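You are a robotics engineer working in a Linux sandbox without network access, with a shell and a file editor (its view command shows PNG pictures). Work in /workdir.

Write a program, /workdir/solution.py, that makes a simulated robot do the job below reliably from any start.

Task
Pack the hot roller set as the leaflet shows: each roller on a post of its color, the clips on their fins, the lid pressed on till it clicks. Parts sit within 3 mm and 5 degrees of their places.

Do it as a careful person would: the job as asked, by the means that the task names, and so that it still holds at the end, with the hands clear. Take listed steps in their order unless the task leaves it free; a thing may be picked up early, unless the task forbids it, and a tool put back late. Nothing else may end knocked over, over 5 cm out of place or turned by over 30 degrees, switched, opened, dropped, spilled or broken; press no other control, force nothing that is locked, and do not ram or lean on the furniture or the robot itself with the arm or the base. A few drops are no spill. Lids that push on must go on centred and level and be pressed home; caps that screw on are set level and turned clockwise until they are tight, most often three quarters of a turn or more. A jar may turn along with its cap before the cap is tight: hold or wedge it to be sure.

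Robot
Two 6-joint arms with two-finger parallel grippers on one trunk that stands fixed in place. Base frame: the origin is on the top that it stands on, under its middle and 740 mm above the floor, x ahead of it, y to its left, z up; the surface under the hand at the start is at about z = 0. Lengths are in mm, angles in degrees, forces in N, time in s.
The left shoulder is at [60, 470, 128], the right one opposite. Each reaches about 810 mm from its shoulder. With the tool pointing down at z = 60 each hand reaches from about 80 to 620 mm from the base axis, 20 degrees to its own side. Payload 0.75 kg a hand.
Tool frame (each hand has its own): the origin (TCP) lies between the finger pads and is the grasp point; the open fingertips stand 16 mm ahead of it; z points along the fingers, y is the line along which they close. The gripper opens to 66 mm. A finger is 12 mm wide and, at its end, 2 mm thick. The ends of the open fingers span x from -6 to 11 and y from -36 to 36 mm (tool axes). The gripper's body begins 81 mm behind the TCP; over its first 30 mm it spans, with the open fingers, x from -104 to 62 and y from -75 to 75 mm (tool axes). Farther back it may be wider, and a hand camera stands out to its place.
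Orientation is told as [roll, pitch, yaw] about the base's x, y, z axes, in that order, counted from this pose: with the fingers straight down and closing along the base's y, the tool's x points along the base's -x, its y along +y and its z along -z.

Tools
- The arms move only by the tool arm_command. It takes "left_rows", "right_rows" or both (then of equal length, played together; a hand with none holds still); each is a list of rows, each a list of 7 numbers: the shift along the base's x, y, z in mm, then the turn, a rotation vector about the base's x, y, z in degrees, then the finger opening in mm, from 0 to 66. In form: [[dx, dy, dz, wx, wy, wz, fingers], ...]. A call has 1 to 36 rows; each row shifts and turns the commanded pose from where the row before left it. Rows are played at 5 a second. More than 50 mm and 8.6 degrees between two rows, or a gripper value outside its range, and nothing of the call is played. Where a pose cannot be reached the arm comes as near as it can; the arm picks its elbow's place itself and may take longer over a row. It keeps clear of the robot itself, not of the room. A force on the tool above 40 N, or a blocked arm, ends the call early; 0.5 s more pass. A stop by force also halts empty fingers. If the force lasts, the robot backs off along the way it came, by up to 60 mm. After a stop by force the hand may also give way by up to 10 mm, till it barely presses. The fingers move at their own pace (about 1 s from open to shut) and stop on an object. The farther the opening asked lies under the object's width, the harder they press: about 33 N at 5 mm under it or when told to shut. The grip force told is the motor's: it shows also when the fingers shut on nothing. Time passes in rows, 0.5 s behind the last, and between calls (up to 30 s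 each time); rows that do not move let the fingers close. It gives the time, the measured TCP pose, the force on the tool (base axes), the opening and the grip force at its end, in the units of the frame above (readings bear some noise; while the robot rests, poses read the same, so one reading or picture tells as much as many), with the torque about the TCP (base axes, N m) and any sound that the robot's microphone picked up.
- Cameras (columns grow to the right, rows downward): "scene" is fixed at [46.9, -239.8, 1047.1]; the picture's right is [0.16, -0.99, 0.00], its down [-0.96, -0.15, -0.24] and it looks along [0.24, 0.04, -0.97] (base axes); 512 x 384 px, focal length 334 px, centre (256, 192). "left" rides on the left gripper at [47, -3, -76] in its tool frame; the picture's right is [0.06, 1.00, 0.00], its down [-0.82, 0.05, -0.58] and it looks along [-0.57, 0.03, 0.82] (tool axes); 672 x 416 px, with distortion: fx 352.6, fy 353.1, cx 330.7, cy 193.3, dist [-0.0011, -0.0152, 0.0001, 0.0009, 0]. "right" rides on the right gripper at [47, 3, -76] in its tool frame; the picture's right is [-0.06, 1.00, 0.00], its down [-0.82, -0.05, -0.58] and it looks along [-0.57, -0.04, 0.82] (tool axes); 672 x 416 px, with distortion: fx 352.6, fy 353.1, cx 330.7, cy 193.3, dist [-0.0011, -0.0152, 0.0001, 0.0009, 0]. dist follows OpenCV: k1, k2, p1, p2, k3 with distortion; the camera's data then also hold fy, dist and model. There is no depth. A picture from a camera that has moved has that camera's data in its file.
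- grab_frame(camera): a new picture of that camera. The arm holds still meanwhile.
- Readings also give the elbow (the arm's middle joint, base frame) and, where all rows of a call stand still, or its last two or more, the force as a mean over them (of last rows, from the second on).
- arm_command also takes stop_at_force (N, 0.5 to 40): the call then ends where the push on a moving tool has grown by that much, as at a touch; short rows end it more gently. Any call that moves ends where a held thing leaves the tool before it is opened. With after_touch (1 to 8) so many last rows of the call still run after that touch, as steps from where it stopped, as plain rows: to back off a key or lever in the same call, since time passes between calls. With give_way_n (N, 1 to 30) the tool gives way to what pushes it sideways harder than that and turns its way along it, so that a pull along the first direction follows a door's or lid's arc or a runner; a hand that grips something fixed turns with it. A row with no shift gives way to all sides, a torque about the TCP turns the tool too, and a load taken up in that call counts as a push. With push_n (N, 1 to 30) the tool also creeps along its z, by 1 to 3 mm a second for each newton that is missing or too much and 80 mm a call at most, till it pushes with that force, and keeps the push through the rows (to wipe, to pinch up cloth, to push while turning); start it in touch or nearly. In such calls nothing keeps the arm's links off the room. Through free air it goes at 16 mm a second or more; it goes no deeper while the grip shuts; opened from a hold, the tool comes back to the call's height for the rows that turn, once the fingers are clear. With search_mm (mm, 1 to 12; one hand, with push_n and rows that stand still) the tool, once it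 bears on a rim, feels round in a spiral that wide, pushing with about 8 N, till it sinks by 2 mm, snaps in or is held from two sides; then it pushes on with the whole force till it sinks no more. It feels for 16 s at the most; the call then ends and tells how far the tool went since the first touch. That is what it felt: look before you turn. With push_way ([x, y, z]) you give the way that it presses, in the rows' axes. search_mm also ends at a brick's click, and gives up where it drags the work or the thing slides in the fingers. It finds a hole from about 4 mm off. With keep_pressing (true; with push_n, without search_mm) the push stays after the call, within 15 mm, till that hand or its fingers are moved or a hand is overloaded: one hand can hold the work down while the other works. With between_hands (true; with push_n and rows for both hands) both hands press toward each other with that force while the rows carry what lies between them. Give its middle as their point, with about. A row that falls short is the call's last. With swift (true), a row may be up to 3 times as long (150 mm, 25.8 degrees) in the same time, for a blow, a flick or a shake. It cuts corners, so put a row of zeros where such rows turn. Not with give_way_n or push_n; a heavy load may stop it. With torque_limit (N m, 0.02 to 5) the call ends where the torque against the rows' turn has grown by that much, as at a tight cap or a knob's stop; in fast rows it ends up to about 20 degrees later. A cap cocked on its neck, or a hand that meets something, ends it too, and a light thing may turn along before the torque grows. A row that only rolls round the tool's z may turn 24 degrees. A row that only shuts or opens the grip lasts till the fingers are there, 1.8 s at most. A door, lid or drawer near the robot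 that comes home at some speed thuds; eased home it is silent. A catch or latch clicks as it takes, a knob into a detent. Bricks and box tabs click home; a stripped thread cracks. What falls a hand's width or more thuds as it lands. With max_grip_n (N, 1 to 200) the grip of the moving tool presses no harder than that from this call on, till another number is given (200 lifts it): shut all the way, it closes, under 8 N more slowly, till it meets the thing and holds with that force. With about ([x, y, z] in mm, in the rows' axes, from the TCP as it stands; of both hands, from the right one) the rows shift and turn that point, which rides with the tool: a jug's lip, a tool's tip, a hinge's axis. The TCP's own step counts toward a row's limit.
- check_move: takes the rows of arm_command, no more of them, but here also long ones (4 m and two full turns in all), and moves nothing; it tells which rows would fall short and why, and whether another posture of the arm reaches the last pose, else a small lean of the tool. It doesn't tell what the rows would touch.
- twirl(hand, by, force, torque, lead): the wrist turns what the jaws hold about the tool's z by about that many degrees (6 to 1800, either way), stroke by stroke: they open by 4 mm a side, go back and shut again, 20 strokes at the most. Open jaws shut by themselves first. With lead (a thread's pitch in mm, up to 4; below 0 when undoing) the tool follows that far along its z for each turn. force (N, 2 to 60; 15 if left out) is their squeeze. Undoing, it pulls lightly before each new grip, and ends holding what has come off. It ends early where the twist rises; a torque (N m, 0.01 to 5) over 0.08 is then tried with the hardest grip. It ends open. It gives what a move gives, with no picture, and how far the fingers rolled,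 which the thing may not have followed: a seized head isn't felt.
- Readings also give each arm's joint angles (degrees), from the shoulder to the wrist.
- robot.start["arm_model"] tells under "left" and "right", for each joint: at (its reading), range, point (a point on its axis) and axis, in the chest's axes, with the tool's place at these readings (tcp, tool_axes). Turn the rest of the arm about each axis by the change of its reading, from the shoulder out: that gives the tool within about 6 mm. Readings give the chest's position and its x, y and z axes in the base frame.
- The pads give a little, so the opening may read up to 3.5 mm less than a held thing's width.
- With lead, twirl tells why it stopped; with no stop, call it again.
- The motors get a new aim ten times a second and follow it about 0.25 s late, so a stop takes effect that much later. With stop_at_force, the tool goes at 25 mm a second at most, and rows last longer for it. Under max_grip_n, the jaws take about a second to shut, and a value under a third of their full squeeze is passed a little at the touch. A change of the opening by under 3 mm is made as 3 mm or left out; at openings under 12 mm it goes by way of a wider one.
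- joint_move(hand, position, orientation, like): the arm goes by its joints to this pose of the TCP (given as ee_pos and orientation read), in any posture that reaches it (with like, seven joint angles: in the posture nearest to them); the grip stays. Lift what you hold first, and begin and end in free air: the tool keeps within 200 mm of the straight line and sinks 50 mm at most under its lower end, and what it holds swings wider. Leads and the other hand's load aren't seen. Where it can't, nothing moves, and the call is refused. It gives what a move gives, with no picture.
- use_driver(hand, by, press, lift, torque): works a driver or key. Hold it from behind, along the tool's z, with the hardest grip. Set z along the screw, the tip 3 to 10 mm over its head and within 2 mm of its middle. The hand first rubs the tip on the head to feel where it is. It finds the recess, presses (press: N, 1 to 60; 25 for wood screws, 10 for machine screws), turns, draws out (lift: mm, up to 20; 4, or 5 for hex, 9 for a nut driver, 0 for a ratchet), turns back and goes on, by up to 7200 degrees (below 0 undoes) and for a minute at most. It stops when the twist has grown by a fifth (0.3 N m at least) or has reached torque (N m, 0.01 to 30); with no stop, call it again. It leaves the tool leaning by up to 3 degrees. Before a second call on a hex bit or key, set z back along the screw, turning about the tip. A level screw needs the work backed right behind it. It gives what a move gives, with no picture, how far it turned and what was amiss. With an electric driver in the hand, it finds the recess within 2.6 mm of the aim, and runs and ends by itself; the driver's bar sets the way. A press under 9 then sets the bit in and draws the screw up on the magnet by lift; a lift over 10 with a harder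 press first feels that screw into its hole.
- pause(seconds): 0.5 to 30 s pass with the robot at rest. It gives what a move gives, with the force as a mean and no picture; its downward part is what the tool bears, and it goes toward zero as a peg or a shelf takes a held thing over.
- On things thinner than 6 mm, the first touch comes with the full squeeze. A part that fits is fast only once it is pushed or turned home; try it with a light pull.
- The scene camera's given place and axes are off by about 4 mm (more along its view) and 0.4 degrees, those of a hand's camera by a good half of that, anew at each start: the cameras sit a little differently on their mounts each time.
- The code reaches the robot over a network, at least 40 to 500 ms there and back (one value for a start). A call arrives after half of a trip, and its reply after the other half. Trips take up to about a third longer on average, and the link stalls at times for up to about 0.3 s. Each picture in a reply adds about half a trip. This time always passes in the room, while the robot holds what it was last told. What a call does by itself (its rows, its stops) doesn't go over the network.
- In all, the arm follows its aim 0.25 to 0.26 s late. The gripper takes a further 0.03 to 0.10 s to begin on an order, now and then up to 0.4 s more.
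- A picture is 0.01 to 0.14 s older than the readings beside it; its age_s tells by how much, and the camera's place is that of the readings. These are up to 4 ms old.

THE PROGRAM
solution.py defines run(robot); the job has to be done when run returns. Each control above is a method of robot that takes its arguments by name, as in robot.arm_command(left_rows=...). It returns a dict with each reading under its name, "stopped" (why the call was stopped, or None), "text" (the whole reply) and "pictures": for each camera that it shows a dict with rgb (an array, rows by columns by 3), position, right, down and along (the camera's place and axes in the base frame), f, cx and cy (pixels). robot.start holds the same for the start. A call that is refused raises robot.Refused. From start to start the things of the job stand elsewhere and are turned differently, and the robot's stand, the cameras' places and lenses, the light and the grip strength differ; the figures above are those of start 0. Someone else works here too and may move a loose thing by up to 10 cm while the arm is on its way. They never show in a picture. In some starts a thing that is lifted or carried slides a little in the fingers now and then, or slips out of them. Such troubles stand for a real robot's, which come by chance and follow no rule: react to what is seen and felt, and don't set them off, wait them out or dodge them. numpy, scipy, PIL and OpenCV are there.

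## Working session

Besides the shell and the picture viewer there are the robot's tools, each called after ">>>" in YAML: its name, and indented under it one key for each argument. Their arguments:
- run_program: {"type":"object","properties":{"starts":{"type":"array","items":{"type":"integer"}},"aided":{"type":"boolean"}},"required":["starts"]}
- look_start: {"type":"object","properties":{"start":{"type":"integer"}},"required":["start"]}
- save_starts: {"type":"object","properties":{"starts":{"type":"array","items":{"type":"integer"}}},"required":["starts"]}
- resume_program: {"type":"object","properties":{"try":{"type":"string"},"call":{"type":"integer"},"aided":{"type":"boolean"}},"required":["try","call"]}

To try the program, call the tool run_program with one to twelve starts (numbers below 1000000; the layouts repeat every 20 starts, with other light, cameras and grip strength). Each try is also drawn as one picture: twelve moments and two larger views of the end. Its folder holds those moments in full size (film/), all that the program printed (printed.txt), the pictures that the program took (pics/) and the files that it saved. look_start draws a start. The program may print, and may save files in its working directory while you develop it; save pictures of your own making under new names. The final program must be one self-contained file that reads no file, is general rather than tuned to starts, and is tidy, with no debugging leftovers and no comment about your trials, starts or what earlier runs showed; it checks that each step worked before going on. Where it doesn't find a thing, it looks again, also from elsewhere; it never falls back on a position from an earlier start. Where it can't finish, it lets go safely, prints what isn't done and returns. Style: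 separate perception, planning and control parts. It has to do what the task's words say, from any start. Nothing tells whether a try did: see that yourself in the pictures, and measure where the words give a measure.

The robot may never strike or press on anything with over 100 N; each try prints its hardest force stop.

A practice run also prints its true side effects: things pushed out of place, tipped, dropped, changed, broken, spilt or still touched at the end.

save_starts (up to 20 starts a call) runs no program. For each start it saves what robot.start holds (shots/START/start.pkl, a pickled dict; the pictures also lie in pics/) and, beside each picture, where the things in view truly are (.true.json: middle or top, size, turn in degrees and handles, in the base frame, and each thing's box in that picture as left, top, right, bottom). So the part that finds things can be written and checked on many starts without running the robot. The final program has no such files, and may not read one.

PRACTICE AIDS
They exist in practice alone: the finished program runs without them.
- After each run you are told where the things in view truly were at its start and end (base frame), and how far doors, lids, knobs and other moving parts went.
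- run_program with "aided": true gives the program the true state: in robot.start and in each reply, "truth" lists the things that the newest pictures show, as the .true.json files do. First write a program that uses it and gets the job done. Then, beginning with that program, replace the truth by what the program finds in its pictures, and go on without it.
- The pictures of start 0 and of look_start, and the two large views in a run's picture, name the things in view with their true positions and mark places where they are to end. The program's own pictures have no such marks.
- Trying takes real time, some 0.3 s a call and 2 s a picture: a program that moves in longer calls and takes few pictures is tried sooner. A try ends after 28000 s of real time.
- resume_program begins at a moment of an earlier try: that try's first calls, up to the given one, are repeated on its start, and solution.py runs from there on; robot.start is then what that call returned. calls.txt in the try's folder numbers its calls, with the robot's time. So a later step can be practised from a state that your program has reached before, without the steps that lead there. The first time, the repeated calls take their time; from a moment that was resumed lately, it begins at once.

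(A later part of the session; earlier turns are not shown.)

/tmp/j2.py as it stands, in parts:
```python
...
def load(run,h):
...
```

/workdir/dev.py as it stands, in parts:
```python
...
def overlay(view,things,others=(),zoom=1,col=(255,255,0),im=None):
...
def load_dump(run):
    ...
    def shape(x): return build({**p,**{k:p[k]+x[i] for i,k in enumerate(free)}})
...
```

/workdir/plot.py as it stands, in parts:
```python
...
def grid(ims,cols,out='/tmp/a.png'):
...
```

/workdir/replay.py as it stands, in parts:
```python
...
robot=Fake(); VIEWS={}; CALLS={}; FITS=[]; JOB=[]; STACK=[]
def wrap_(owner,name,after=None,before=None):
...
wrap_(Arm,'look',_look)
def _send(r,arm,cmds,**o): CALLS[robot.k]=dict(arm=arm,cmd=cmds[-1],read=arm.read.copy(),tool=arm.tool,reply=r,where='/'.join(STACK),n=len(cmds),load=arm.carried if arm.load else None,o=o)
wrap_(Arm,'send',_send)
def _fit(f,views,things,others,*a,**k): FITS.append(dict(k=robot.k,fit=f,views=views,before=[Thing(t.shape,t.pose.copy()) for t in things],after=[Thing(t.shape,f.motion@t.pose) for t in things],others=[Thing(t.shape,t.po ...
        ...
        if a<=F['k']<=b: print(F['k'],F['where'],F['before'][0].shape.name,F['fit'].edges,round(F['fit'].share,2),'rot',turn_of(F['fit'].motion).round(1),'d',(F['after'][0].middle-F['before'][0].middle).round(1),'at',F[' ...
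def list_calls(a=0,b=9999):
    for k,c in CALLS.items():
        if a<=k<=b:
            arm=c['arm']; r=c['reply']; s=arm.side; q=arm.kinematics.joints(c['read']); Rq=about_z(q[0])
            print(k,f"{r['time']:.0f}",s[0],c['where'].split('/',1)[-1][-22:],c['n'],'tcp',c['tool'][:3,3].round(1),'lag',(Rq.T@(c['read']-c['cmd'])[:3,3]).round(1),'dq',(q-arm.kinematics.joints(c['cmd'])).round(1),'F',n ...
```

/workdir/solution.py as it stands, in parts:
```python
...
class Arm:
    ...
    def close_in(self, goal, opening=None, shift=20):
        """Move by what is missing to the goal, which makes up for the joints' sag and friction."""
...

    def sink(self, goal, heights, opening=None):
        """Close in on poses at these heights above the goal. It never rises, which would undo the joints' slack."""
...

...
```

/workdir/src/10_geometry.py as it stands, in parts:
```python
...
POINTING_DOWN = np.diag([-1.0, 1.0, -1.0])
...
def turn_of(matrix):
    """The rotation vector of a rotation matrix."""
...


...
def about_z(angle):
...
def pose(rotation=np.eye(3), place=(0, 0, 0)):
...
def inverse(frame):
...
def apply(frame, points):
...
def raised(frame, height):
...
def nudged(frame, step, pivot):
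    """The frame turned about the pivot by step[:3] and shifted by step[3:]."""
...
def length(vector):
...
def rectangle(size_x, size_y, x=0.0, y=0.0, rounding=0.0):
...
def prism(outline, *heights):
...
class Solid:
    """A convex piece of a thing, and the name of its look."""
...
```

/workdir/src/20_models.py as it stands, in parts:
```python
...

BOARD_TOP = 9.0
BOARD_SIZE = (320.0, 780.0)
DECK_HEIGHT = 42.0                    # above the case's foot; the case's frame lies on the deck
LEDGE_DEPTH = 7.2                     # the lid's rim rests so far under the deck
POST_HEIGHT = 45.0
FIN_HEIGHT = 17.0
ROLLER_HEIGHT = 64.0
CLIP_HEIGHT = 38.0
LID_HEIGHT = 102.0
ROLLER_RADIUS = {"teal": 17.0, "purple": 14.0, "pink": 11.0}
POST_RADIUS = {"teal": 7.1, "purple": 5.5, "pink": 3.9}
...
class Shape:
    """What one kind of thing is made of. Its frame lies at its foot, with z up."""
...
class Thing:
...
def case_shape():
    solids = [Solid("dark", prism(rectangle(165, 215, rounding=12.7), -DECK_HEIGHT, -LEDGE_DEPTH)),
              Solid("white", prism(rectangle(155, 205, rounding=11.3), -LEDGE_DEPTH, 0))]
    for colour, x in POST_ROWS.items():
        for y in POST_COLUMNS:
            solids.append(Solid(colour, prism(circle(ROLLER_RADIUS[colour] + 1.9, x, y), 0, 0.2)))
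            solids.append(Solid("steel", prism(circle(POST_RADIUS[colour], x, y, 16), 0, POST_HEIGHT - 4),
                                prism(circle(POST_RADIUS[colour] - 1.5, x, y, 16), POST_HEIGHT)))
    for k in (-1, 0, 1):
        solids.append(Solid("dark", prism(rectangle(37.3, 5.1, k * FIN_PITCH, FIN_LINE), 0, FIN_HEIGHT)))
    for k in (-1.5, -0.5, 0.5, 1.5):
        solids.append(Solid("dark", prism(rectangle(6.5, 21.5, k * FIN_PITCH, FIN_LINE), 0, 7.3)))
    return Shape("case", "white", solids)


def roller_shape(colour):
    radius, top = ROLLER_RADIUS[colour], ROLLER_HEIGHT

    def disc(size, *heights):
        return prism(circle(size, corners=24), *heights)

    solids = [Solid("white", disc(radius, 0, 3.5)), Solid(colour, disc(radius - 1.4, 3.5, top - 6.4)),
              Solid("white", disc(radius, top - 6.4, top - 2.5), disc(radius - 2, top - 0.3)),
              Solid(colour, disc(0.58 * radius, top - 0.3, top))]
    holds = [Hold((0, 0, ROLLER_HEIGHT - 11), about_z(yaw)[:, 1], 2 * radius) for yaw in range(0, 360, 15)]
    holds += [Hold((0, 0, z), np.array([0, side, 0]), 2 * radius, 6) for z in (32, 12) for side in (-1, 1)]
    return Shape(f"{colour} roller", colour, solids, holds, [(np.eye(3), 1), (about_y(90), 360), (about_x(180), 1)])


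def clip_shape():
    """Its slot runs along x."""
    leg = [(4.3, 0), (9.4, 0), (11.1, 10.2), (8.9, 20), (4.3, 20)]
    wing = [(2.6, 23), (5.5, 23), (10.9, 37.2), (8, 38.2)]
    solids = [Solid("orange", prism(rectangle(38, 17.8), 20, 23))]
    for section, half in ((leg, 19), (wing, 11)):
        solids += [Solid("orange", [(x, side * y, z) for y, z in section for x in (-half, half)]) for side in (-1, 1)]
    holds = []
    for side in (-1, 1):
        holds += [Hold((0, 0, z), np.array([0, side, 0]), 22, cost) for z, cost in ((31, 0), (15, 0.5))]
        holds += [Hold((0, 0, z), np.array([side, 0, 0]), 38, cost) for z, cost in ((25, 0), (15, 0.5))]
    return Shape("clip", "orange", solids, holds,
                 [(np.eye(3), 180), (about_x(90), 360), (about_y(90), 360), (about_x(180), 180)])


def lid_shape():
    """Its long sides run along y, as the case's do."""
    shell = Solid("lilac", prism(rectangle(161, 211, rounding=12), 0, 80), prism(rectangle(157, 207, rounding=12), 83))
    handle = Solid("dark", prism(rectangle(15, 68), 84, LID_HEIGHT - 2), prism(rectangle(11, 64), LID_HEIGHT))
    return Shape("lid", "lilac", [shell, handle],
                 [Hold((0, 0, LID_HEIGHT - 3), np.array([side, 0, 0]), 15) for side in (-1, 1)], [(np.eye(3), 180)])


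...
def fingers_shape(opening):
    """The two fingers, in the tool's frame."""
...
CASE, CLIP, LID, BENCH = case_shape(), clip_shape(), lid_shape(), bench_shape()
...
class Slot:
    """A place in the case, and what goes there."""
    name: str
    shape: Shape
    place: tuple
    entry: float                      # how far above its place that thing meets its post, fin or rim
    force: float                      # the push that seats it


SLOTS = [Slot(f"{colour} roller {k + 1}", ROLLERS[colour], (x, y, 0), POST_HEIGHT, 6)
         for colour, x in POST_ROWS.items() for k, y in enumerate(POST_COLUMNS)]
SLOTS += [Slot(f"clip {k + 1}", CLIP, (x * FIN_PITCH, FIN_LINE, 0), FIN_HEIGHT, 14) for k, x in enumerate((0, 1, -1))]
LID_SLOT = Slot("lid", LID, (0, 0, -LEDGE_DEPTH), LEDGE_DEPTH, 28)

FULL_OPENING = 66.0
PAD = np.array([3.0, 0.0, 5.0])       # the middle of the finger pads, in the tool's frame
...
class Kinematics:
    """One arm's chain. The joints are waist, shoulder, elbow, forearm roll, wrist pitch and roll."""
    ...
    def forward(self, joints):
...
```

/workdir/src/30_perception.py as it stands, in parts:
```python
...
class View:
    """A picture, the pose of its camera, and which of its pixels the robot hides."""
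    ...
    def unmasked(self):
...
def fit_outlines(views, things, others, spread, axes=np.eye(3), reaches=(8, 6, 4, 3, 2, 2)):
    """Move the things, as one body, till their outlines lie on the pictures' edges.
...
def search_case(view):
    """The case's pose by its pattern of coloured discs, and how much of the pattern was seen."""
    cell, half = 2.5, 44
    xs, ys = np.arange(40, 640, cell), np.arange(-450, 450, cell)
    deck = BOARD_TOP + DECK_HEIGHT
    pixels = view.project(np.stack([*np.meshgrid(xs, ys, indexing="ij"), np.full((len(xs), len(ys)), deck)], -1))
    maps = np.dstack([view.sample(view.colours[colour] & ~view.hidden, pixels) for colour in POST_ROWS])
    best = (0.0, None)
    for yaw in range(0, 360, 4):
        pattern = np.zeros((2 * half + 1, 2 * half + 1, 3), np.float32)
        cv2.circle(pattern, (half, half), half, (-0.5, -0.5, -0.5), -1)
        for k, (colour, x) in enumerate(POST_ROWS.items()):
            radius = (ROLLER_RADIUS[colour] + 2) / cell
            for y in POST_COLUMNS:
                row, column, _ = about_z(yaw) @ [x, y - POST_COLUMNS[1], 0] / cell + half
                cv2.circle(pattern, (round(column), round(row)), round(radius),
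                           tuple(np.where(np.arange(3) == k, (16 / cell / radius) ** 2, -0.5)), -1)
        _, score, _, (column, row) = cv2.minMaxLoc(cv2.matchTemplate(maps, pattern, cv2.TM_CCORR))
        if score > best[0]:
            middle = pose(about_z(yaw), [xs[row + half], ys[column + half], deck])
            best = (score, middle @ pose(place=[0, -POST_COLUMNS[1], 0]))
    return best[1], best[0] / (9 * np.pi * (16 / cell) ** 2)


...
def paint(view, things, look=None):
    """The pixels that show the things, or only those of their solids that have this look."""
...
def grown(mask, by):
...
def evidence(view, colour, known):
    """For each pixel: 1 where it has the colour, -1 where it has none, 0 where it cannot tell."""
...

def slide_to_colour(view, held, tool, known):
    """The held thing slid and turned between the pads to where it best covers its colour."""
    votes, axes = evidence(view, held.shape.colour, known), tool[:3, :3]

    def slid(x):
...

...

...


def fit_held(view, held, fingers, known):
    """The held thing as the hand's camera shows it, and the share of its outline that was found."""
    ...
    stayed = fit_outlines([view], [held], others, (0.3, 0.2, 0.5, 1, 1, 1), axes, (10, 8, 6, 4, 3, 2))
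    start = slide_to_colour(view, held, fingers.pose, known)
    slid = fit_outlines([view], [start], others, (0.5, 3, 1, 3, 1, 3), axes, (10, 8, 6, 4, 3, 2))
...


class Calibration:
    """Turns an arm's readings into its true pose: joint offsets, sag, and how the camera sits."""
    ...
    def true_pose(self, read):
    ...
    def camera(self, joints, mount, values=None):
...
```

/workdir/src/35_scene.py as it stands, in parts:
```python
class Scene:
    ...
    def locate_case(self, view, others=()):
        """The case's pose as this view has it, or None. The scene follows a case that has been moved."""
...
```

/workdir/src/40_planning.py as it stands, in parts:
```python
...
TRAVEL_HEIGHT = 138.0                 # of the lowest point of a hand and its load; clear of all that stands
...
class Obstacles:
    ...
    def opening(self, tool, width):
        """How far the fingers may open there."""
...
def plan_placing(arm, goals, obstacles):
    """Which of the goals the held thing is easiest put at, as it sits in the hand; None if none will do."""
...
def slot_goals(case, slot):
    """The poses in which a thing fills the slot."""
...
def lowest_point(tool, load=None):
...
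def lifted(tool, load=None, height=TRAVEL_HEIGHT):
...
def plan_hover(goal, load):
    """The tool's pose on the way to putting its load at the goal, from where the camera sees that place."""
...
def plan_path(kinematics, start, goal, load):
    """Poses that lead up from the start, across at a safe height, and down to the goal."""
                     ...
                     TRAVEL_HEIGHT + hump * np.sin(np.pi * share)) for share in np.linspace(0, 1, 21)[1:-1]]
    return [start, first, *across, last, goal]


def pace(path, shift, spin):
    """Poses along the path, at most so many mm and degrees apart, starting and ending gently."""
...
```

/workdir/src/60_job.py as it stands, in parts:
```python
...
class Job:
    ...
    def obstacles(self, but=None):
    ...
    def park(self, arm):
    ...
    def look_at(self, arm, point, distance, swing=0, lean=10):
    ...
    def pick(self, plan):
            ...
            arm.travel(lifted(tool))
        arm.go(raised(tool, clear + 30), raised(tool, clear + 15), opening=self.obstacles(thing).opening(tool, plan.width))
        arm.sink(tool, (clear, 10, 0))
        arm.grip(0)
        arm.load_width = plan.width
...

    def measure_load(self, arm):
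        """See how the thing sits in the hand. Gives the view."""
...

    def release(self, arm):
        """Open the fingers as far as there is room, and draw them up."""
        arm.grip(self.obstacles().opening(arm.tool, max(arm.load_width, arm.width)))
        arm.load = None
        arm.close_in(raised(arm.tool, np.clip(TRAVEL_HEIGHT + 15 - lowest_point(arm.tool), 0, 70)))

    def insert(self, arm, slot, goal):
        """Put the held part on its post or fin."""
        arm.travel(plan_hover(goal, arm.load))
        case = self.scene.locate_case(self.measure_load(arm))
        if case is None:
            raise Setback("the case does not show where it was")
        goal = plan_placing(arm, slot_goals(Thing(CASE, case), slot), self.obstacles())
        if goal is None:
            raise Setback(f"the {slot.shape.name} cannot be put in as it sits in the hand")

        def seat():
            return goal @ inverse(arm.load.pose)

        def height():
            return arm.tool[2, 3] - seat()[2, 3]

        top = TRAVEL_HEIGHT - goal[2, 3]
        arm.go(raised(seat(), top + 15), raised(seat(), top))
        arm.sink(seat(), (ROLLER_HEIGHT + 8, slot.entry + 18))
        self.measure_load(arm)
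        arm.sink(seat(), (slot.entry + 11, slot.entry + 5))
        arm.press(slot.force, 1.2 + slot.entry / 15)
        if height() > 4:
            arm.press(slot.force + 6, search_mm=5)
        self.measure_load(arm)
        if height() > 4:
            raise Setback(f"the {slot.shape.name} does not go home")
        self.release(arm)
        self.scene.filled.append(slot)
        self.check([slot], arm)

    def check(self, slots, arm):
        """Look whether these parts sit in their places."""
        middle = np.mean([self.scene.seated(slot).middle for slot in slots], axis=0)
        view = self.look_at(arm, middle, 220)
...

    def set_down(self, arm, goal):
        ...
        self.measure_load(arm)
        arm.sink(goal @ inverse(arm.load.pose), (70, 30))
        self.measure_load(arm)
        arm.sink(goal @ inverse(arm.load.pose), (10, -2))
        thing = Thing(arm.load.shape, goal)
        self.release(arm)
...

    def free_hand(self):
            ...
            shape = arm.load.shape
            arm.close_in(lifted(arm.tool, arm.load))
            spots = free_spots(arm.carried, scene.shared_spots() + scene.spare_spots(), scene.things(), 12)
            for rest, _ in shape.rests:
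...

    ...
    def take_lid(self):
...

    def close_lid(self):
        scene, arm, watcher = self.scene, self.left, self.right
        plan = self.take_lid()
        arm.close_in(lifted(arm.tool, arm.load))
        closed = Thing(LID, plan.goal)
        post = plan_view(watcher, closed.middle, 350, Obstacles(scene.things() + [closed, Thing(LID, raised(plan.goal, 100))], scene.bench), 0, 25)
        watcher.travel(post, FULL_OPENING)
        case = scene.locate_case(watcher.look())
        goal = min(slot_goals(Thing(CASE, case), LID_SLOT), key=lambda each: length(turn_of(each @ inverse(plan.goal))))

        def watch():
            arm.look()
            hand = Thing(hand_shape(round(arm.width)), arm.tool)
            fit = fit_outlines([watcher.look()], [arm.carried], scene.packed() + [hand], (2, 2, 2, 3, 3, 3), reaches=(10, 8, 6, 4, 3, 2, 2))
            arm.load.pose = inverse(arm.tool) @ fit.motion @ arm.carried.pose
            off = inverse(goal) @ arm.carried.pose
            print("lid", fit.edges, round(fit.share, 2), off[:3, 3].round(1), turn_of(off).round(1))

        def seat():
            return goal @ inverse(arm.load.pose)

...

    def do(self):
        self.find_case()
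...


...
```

View /tmp/a.png

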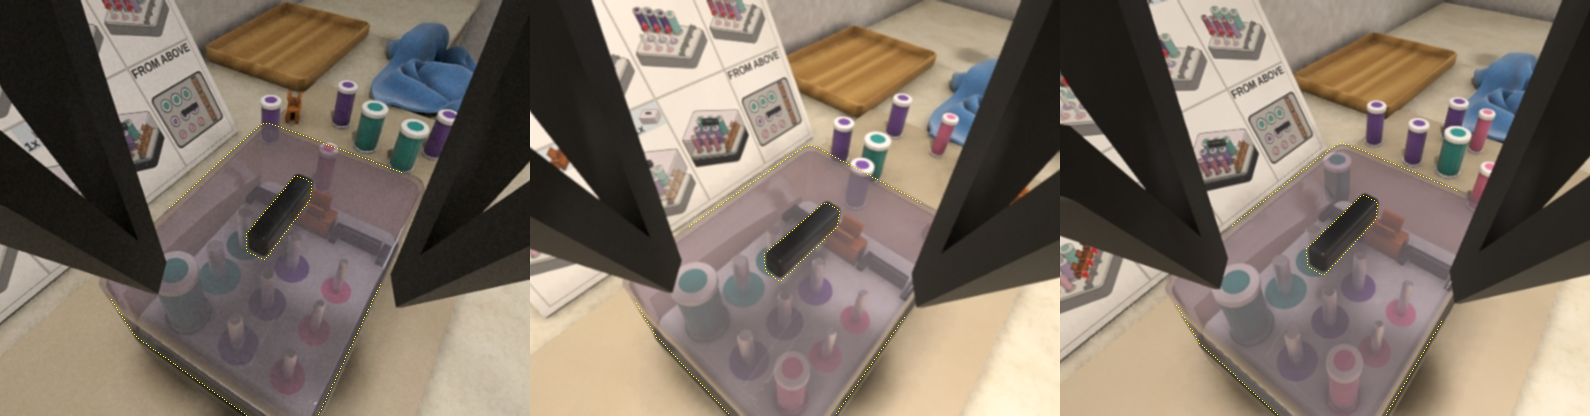

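View /tmp/b.png

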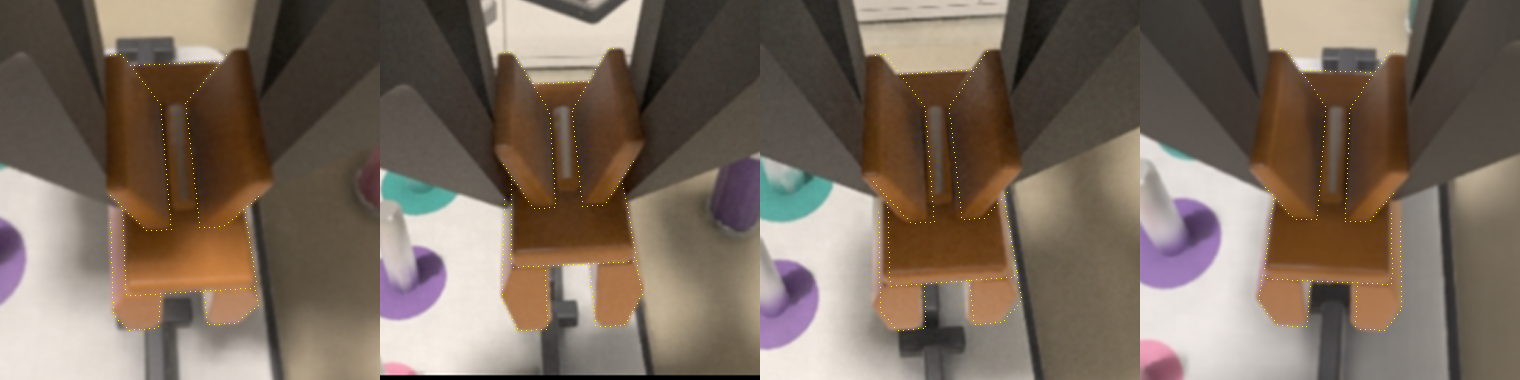

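```bash
cd /workdir && python3 - <<'E'
p='src/20_models.py'; s=open(p).read()
s=s.replace('BOARD_TOP = 9.0','BOARD_TOP = 9.4').replace('LEDGE_DEPTH = 7.2 ','LEDGE_DEPTH = 7.5 ')
s=s.replace('ROLLER_HEIGHT = 64.0','ROLLER_HEIGHT = 64.5').replace('CLIP_HEIGHT = 38.0\n','').replace('FIN_HEIGHT = 17.0\n','FIN_HEIGHT = 17.0\nBLOCK_HEIGHT = 7.3                    # of the blocks at the ends of the fins\n')
s=s.replace('0, 7.3)))','0, BLOCK_HEIGHT)))')
s=s.replace('{"teal": 17.0, "purple": 14.0, "pink": 11.0}','{"teal": 17.3, "purple": 14.3, "pink": 11.3}').replace('ROLLER_RADIUS[colour] + 1.9','ROLLER_RADIUS[colour] + 1.6')
s=s.replace('''disc(radius - 1.4, 3.5, top - 6.4)),
              Solid("white", disc(radius, top - 6.4, top - 2.5), disc(radius - 2, top - 0.3)),
              Solid(colour, disc(0.58 * radius''','''disc(radius - 1.4, 3.5, top - 6.6)),
              Solid("white", disc(radius, top - 6.6, top - 1.6), disc(radius - 2, top - 0.3)),
              Solid(colour, disc(0.584 * radius''')
s=s.replace('''    leg = [(4.3, 0), (9.4, 0), (11.1, 10.2), (8.9, 20), (4.3, 20)]
    wing = [(2.6, 23), (5.5, 23), (10.9, 37.2), (8, 38.2)]
    solids = [Solid("orange", prism(rectangle(38, 17.8), 20, 23))]
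    for section, half in ((leg, 19), (wing, 11)):''','''    leg = [(4.2, 0), (9.1, 0), (11.2, 10.2), (9, 20), (4.2, 20)]
    wing = [(2.2, 23), (5.5, 23), (10.8, 37.2), (8.1, 37.7)]
    solids = [Solid("orange", prism(rectangle(38, 18), 20, 23))]
    for section, half in ((leg, 19), (wing, 10.8)):''')
a=s.index('    shell = Solid("lilac"'); b=s.index('    return Shape("lid"')
s=s[:a]+'''    shell = Solid("lilac", prism(rectangle(163.5, 212.5, rounding=11.5), 0),
                  prism(rectangle(161.5, 210.5, rounding=11.5), 80.7), prism(rectangle(157.5, 206.5, rounding=9.5), 83))
    handle = Solid("dark", prism(rectangle(15.2, 68, rounding=2), 83, LID_HEIGHT - 2),
                   prism(rectangle(12.2, 65, rounding=2), LID_HEIGHT))
'''+s[b:]
s=s.replace('''    entry: float                      # how far above its place that thing meets its post, fin or rim
''','''    ledges: tuple                     # how far above its place that thing can catch on something
''')
s=s.replace('POST_HEIGHT, 6)','(POST_HEIGHT,), 6)').replace('''FIN_LINE, 0), FIN_HEIGHT, 14) for''','''FIN_LINE, 0), (FIN_HEIGHT, BLOCK_HEIGHT), 15)
          for''').replace('-LEDGE_DEPTH), LEDGE_DEPTH, 28)','-LEDGE_DEPTH), (LEDGE_DEPTH,), 26)')
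open(p,'w').write(s)

p='src/30_perception.py'; s=open(p).read()
s=s.replace('radius = (ROLLER_RADIUS[colour] + 2) / cell','radius = (ROLLER_RADIUS[colour] + 1.7) / cell')
a=s.index('def slide_to_colour'); b=s.index('def fit_held')
s=s[:a]+'''def slide_to_colour(view, held, fingers, known):
    """The held thing slid and turned between the pads to where it best covers its colour."""
    axes, pivot = fingers.pose[:3, :3], apply(fingers.pose, PAD)
    if held.shape is LID:
        look, light = "dark", view.rgb.max(2)
        votes = np.where(light < 0.3 * np.percentile(light, 85), 1, -1) * ~paint(view, [fingers])
    else:
        look, votes = held.shape.colour, evidence(view, held.shape.colour, known)

    def slid(x):
        return Thing(held.shape, nudged(held.pose, np.r_[axes @ [0, x[0], 0], axes @ [x[1], 0, x[2]]], pivot))

    @lru_cache(maxsize=None)
    def score(x):
        return votes[paint(view, [slid(x)], look)].sum() - 2 * length(x) ** 2

    best = (0, 0, 0)
    for step in (6, 6, 6, 6, 3, 3, 3, 1.5, 1.5, 1.5):
        best = max(product(*((x, x - step, x + step) for x in best)), key=score)
    return slid(best)


'''+s[b:]
s=s.replace('slide_to_colour(view, held, fingers.pose, known)','slide_to_colour(view, held, fingers, known)')
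open(p,'w').write(s)
E
cat > src/50_control.py <<'E'


# ==================================================================================================
# Control
# ==================================================================================================

SLACK = np.array([0.15, 0.9, 0.42, 0.1, 0.2, 0.12])     # how far each joint trails its command while it moves


class Setback(Exception):
    """A step that did not work, and can be tried anew."""


def sag(joints):
    """How far its own weight bends each joint of an arm."""
    upper, fore, hand = np.sin(np.radians(np.cumsum(joints[[1, 2, 4]])))
    return np.array([0, 1.1 * upper + 0.75 * fore, 0.3 * fore, 0, 0.5 * hand, 0])


def rows_along(commands, opening):
    """The rows that lead through these poses, none of them too long."""
    rows = []
    for first, last in zip(commands, commands[1:]):
        shift, spin = (last - first)[:3, 3], turn_of(last[:3, :3] @ first[:3, :3].T)
        count = int(max(length(shift) / 49, length(spin) / 8.4)) + 1
        rows += [[*(np.r_[shift, spin] / count).round(4).tolist(), float(opening)]] * count
    return rows


class Arm:
    """One arm. Poses given to it and told by it are true ones, by its calibration.

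    Every move starts from the last reading, so that going to the same goal again makes up for what
    was missing.
    """

    def __init__(self, robot, side):
        self.robot, self.side = robot, side
        self.kinematics = Kinematics(robot.start["arm_model"][side], np.array(robot.start["chest position"]))
        self.calibration, self.balance = Calibration(self.kinematics), np.ones(3)
        self.lead, self.opening = np.zeros(6), FULL_OPENING         # lead: how much of the slack is taken up
        self.load, self.load_width = None, 0.0                      # the thing held, posed in the tool's frame
        self.sounds = []
        self.note(robot.start)
        self.mount = inverse(self.read) @ View(robot.start["pictures"][side]).camera

    def note(self, reply):
        axes = Rotation.from_euler("xyz", reply[f"{self.side}_orientation"], degrees=True).as_matrix()
        self.read = pose(axes @ POINTING_DOWN, reply[f"{self.side}_ee_pos"])
        self.width = reply[f"{self.side}_width"]
        self.sounds.append(str(reply.get("heard", "")))

    @property
    def tool(self):
        return self.calibration.true_pose(self.read)

    @property
    def fingers(self):
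        return Thing(fingers_shape(round(self.width)), self.tool)

    @property
    def carried(self):
        return Thing(self.load.shape, self.tool @ self.load.pose)

    @property
    def holding(self):
        return self.load is not None and self.width > 6

    def look(self):
        view = View(self.robot.grab_frame(camera=self.side)["pictures"][self.side], self.balance)
        self.read = view.camera @ inverse(self.mount)
        view.camera = self.calibration.camera(self.kinematics.joints(self.read), self.mount)
        hidden = paint(view, [self.fingers])
        if self.load:
            hidden |= paint(view, [self.carried], "dark" if self.load.shape is LID else None)
        view.hidden = grown(hidden, 6)
        return view

    def send(self, rows, **options):
        """Play the rows. Gives why they were stopped, or None."""
        for start in range(0, len(rows), 36):
            reply = self.robot.arm_command(**{f"{self.side}_rows": rows[start:start + 36]}, **options)
            self.note(reply)
            if self.load and not self.holding:
                raise Setback(f"the {self.load.shape.name} slipped out of the hand")
            if reply["stopped"]:
                return reply["stopped"]
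        return None

    def follow(self, goals, shift, spin, opening):
        """Go through these poses, leading each joint by its sag and slack."""
        self.opening = self.opening if opening is None else min(opening, FULL_OPENING)
        path = pace([self.read, *map(self.calibration.read_pose, goals)], shift, spin)
        joints, commands = self.kinematics.joints(np.array([self.read, *path])), []
        for now, step in zip(joints, np.diff(joints, axis=0, prepend=joints[:1])):
            self.lead = np.clip(self.lead + 12 * step, -SLACK, SLACK)
            commands.append(self.kinematics.forward(now - sag(now) + self.lead))
        stopped = self.send(rows_along(commands, self.opening))
        if stopped:
            raise Setback(f"the {self.side} arm was stopped: {stopped}")

    def travel(self, goal, opening=None):
        """Go there over the top of everything."""
        self.follow(plan_path(self.kinematics, self.tool, goal, self.load), 42, 7.5, opening)

    def go(self, *goals, opening=None, shift=25):
        """Go through these poses in straight lines."""
        self.follow(goals, shift, 6, opening)

    def settle(self, goal, point, tolerance):
        """Go to the goal till this point of the tool's frame is so near to its place, seen from above."""
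        for _ in range(5):
            self.go(goal)
            miss = apply(goal, point) - apply(self.tool, point)
            if length(miss * [1, 1, 0.3]) < tolerance:
                break

    def rest(self, seconds, **options):
        return self.send([[0, 0, 0, 0, 0, 0, float(self.opening)]] * round(5 * seconds), **options)

    def grip(self, opening):
        self.opening = min(opening, FULL_OPENING)
        self.rest(0.4)

    def press(self, force, seconds, **options):
        """Push straight down with this force."""
        self.rest(seconds, push_n=force, push_way=[0, 0, -1], **options)
E
python3 - <<'E'
p='/workdir/src/40_planning.py'; s=open(p).read()
s=s.replace("    return [start, first, *across, last, goal]","    return [first, *across, last, goal]")
open(p,'w').write(s)
p='/workdir/src/60_job.py'; s=open(p).read()
s=s.replace('''        arm.go(raised(tool, clear + 30), raised(tool, clear + 15), opening=self.obstacles(thing).opening(tool, plan.width))
        arm.sink(tool, (clear, 10, 0))
''','''        opening = self.obstacles(thing).opening(tool, plan.width)
        arm.go(raised(tool, clear + 25), raised(tool, clear + 8), opening=opening, shift=35)
        arm.settle(raised(tool, clear), PAD, 2)
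        arm.go(raised(tool, 7))
        arm.settle(tool, PAD, 1.2)
''')
a=s.index('    def release(self, arm)'); b=s.index('    def check(self')
s=s[:a]+'''    def release(self, arm):
        """Open the fingers as far as there is room, and draw them up."""
        arm.load, opening = None, self.obstacles().opening(arm.tool, max(arm.load_width, arm.width))
        arm.grip(opening)
        arm.go(raised(arm.tool, np.clip(TRAVEL_HEIGHT + 15 - lowest_point(arm.tool), 20, 50)), shift=20)

    def seat(self, arm, slot, goal):
        """Lower the held thing into its slot, feeling for the way in where it catches, and press it home."""
        def tool_at(height):
            return raised(goal, height) @ inverse(arm.load.pose)

        def height():
            return arm.carried.pose[2, 3] - goal[2, 3]

        top, entry = TRAVEL_HEIGHT - goal[2, 3], slot.ledges[0]
        arm.go(tool_at(top + 5), tool_at(top - 12), shift=35)
        arm.go(tool_at(entry + 22))
        self.measure_load(arm)
        arm.go(tool_at(entry + 12))
        arm.settle(tool_at(entry + 6), arm.load.pose[:3, 3], 0.8)
        for ledge in slot.ledges:
            if height() > ledge - 3.5:
                arm.go(tool_at(ledge - 8), shift=8)
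            if height() > ledge - 3.5:
                print(slot.name, "search", round(height(), 1))
                arm.press(12, 1, search_mm=5 if ledge == entry else 3)
        if 2 < height() < ledge - 3.5:
            arm.go(raised(arm.tool, -height()), shift=15)
        if height() < 6:
            arm.press(slot.force, 0.6 + slot.force / 15)
        self.measure_load(arm)
        if height() > 4:
            raise Setback(f"the {slot.shape.name} does not go home")

    def insert(self, arm, slot, goal):
        """Put the held part on its post or fin."""
        arm.travel(plan_hover(goal, arm.load))
        case = self.scene.locate_case(self.measure_load(arm))
        if case is None:
            raise Setback("the case does not show where it was")
        goal = plan_placing(arm, slot_goals(Thing(CASE, case), slot), self.obstacles())
        if goal is None:
            raise Setback(f"the {slot.shape.name} cannot be put in as it sits in the hand")
        self.seat(arm, slot, goal)
        self.release(arm)
        self.scene.filled.append(slot)
        self.check([slot], arm)

'''+s[b:]
s=s.replace('''        arm.sink(goal @ inverse(arm.load.pose), (70, 30))
        self.measure_load(arm)
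        arm.sink(goal @ inverse(arm.load.pose), (10, -2))
''','''        arm.go(raised(goal, 75) @ inverse(arm.load.pose), raised(goal, 30) @ inverse(arm.load.pose), shift=35)
        self.measure_load(arm)
        for height in (8, -2):
            arm.go(raised(goal, height) @ inverse(arm.load.pose), shift=15)
''')
s=s.replace("arm.close_in(lifted(arm.tool, arm.load))\n            spots","arm.go(lifted(arm.tool, arm.load))\n            spots")
a=s.index('    def close_lid(self)'); b=s.index('    def do(self)')
s=s[:a]+'''    def close_lid(self):
        scene, arm = self.scene, self.left
        case = scene.locate_case(self.look_at(arm, scene.case.middle, 260, -20, 15))
        plan = self.take_lid()
        arm.travel(raised(lifted(plan.goal @ plan.grip, arm.load), 10))
        seen = scene.locate_case(self.measure_load(arm))
        print("case through lid", None if seen is None else ((seen - case)[:3, 3].round(1), turn_of(seen @ inverse(case)).round(1)))
        goal = plan_placing(arm, slot_goals(Thing(CASE, case), LID_SLOT), self.obstacles(scene.lid))
        try:
            self.seat(arm, LID_SLOT, goal)
        except Setback as s:
            print(s)
        print(set(arm.sounds))
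        scene.lid = None
        self.release(arm)
        self.look_at(arm, apply(goal, [0, 0, 30]), 340)
        self.park(arm)

'''+s[b:]
open(p,'w').write(s)
p='/workdir/replay.py'; s=open(p).read()
a=s.index('def _send'); b=s.index("wrap_(Arm,'send',_send)")
s=s[:a]+'''AIM=[None]
def _aim(arm,goals,*a): AIM[0]=goals[-1]
wrap_(Arm,'follow',None,_aim)
def _send(r,arm,rows,**o):
    CALLS[robot.k]=dict(arm=arm,aim=AIM[0],read=arm.read.copy(),tool=arm.tool,reply=robot.last,where='/'.join(x for x in STACK if x not in('follow','rest')),n=len(rows),load=arm.carried if arm.load else None,o=o); AIM[0]=None
'''+s[b:]
a=s.index('def list_calls')
s=s[:a]+'''def list_calls(a=0,b=9999,only=''):
    for k,c in CALLS.items():
        if a<=k<=b and only in c['where']:
            arm=c['arm']; r=c['reply']; s=arm.side; q=arm.kinematics.joints(c['read']); Rq=about_z(q[0])
            e='' if c['aim'] is None else f"err {(Rq.T@(c['tool']-c['aim'])[:3,3]).round(1)} {length(turn_of(c['tool']@inverse(c['aim']))):.1f}"
            print(k,f"{r['time']:.0f}",s[0],c['where'][-20:],c['n'],'tcp',c['tool'][:3,3].round().astype(int),e,'F',np.round(r[s+'_ft_force']).astype(int),'w',r[s+'_width'],('foot '+str(c['load'].pose[:3,3].round(1))) if c['load'] else '',r.get('heard',''),(r['stopped'] or '')[:60])
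'''
open(p,'w').write(s)
E
cat > /tmp/r13.py <<'E'
exec(open('/workdir/dev.py').read())
rng=np.random.default_rng(0); ims=[]
for n in(101,102,105,108):
    view,L,case,V=load_dump(f'009_start{n}')
    LL=[l for l in L if l['name']=='lid' and l['where']=='close_lid']; load=inverse(view(LL[0]['k']-1).tool)@LL[0]['before']
    for l in LL[:2]:
        v=view(l['k']-1); t=Thing(LID,v.tool@load); F=Thing(fingers_shape(round(v.width)),v.tool); A=v.tool[:3,:3]
        v.hidden=grown(paint(v,[F])|paint(v,[t],'dark'),6); r,sh=fit_held(v,t,F,l['O'])
        f=fit_outlines([v],l['O'],[],(0.1,0.1,1.5,4,4,.7),reaches=(12,8,6,4,3,2,2))
        print(n,l['k'],round(sh,2),(inverse(t.pose)@r.pose)[:3,3],turn_of(inverse(t.pose)@r.pose),'case',f.edges,round(f.share,2),(f.motion@l['O'][0].pose-l['O'][0].pose)[:3,3],turn_of(f.motion)[2].round(2))
        x=rng.normal(size=3)*[6,4,3]; t2=Thing(LID,nudged(t.pose,np.r_[A@[0,x[0],0],A@[x[1],0,x[2]]],apply(v.tool,PAD))); r2,sh=fit_held(v,t2,F,l['O']); print('      ',x,round(sh,2),(inverse(r.pose)@r2.pose)[:3,3],turn_of(inverse(r.pose)@r2.pose))
    ims.append(np.ascontiguousarray(overlay(v.unmasked(),[r],[F],im=overlay(v,[Thing(o.shape,f.motion@o.pose) for o in l['O']],col=(0,255,0)))[::-1,::-1,::-1]))
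grid(ims[2:],2)
E
python3 /tmp/r13.py
```

```text
101 340 0.88 [0.42 2.04 1.93] [-0.08 -0.04 -0.01] case 105 0.98 [ 0.52 -0.67 -0.7 ] -0.22
       [ 0.75 -0.53  1.92] 0.85 [-0.12  0.28 -0.04] [0.7  0.07 0.03]
101 344 0.94 [0.3  1.85 1.79] [-0.21  0.04  0.  ] case 254 0.95 [ 0.17 -1.19 -0.27] -0.31
       [ 0.63 -2.14  1.08] 0.56 [ 0.36 -0.86 -0.45] [ 0.73 -0.21 -0.04]
102 144 0.65 [ 0.92 -0.61 -3.72] [-0.05 -0.17  0.07] case 236 0.86 [ 0.66  0.41 -0.37] -0.09
       [ 7.82  3.79 -2.11] 0.66 [-0.18  0.39 -0.44] [ 0.84  0.09 -0.  ]
102 148 0.7 [ 0.7  -0.81 -4.07] [ 0.12 -0.06  0.06] case 258 0.88 [ 0.74  0.22 -0.31] -0.11
       [-7.59 -2.49  0.12] 0.69 [-0.08  0.42 -0.26] [ 0.83  0.03 -0.01]
105 125 0.83 [0.06 2.96 1.8 ] [-0.03 -0.02  0.  ] case 231 0.94 [ 0.31 -0.2  -0.79] 0.12
       [-13.95  -0.88  -3.74] 0.67 [ 3.01 -9.17 -5.32] [ 0.21 -2.08 -0.18]
105 129 0.89 [0.68 2.57 1.5 ] [-0.03 -0.39 -0.02] case 275 0.95 [-0.28 -0.64 -0.49] 0.17
       [-4.39 -2.18 -0.95] 0.61 [-1.3   1.2  -0.95] [4.66 0.8  0.22]
108 169 0.66 [ 1.48 -0.25  1.4 ] [-0.   -0.75  0.06] case 277 0.93 [ 1.09 -0.25 -0.87] -0.03
       [ 2.47  4.17 -0.39] 0.66 [-0.21  7.46 -0.04] [ 2.35  0.05 -0.01]
108 173 0.77 [ 1.54 -0.14  1.43] [ 0.07 -0.78  0.01] case 341 0.88 [ 1.06 -0.92 -0.57] 0.02
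       [ 8.2  -2.66  1.05] 0.51 [-1.35 12.46 -0.27] [ 8.07  0.59 -0.37]
```

View /tmp/a.png

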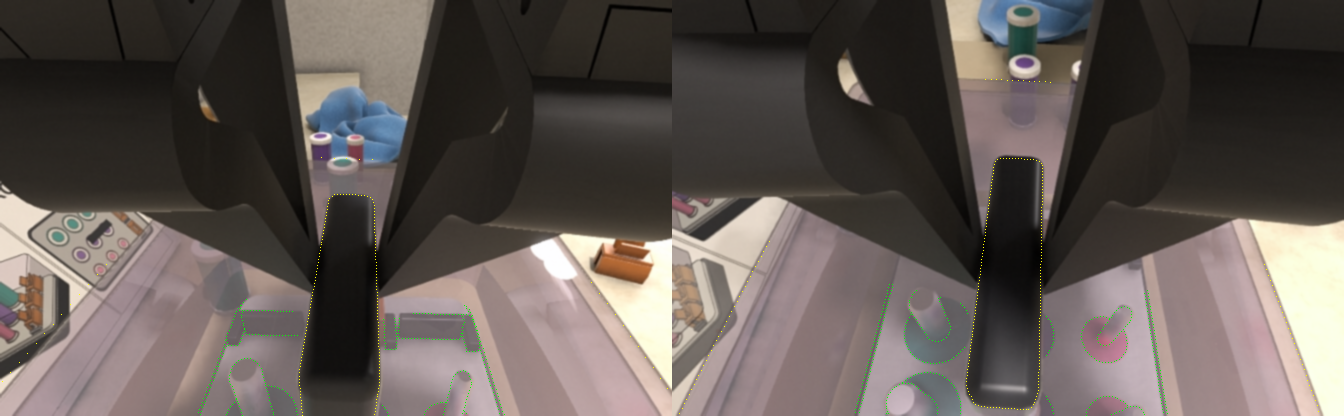

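```bash
cd /workdir && ls && wc -l src/*.py && cat build.sh hook.py && cat /tmp/dev2.py
```

```text
build.sh
dev.py
hook.py
mont.py
old
pics
plot.py
replay.py
runs
shots
solution.py
src
start0
  170 src/10_geometry.py
  229 src/20_models.py
  476 src/30_perception.py
  106 src/35_scene.py
  234 src/40_planning.py
  127 src/50_control.py
  299 src/60_job.py
 1641 total
#!/bin/sh
# build.sh [extra files]: development build;  build.sh final: the final program
cd /workdir
if [ "$1" = final ]; then cat src/[1-6]*.py > solution.py; else cat src/[1-6]*.py hook.py "$@" > solution.py; fi
python3 -c "import solution" && wc -l solution.py


# ---- development hook (not part of the final program) ----
import pickle, time, traceback


class Recorder:
    def __init__(self, robot):
        self.robot, self.start, self.log, self.Refused, self.t = robot, robot.start, [], robot.Refused, 0.0

    def __getattr__(self, name):
        def call(**args):
            try:
                reply = getattr(self.robot, name)(**args)
            except self.robot.Refused as e:
                self.log.append((name, args, {"refused": str(e)}))
                raise
            kept = dict(reply)
            kept["pictures"] = {c: dict(p, rgb=cv2.imencode(".png", p["rgb"])[1]) for c, p in reply.get("pictures", {}).items()}
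            self.log.append((name, args, kept))
            self.t = reply.get("time", self.t)
            return reply
        return call


_run = run


def run(robot):
    rec = Recorder(robot)
    try:
        DEV(rec) if "DEV" in globals() else _run(rec)
    except Exception:
        print(traceback.format_exc()[-700:])
    finally:
        pickle.dump((robot.start, rec.log), open("log.pkl", "wb"))
        print("calls", len(rec.log), "t", rec.t, "cpu", round(time.process_time()))

def DEV(robot):
    global SLOTS
    SLOTS = [SLOTS[0], SLOTS[6], SLOTS[9]]
    _run(robot)
```

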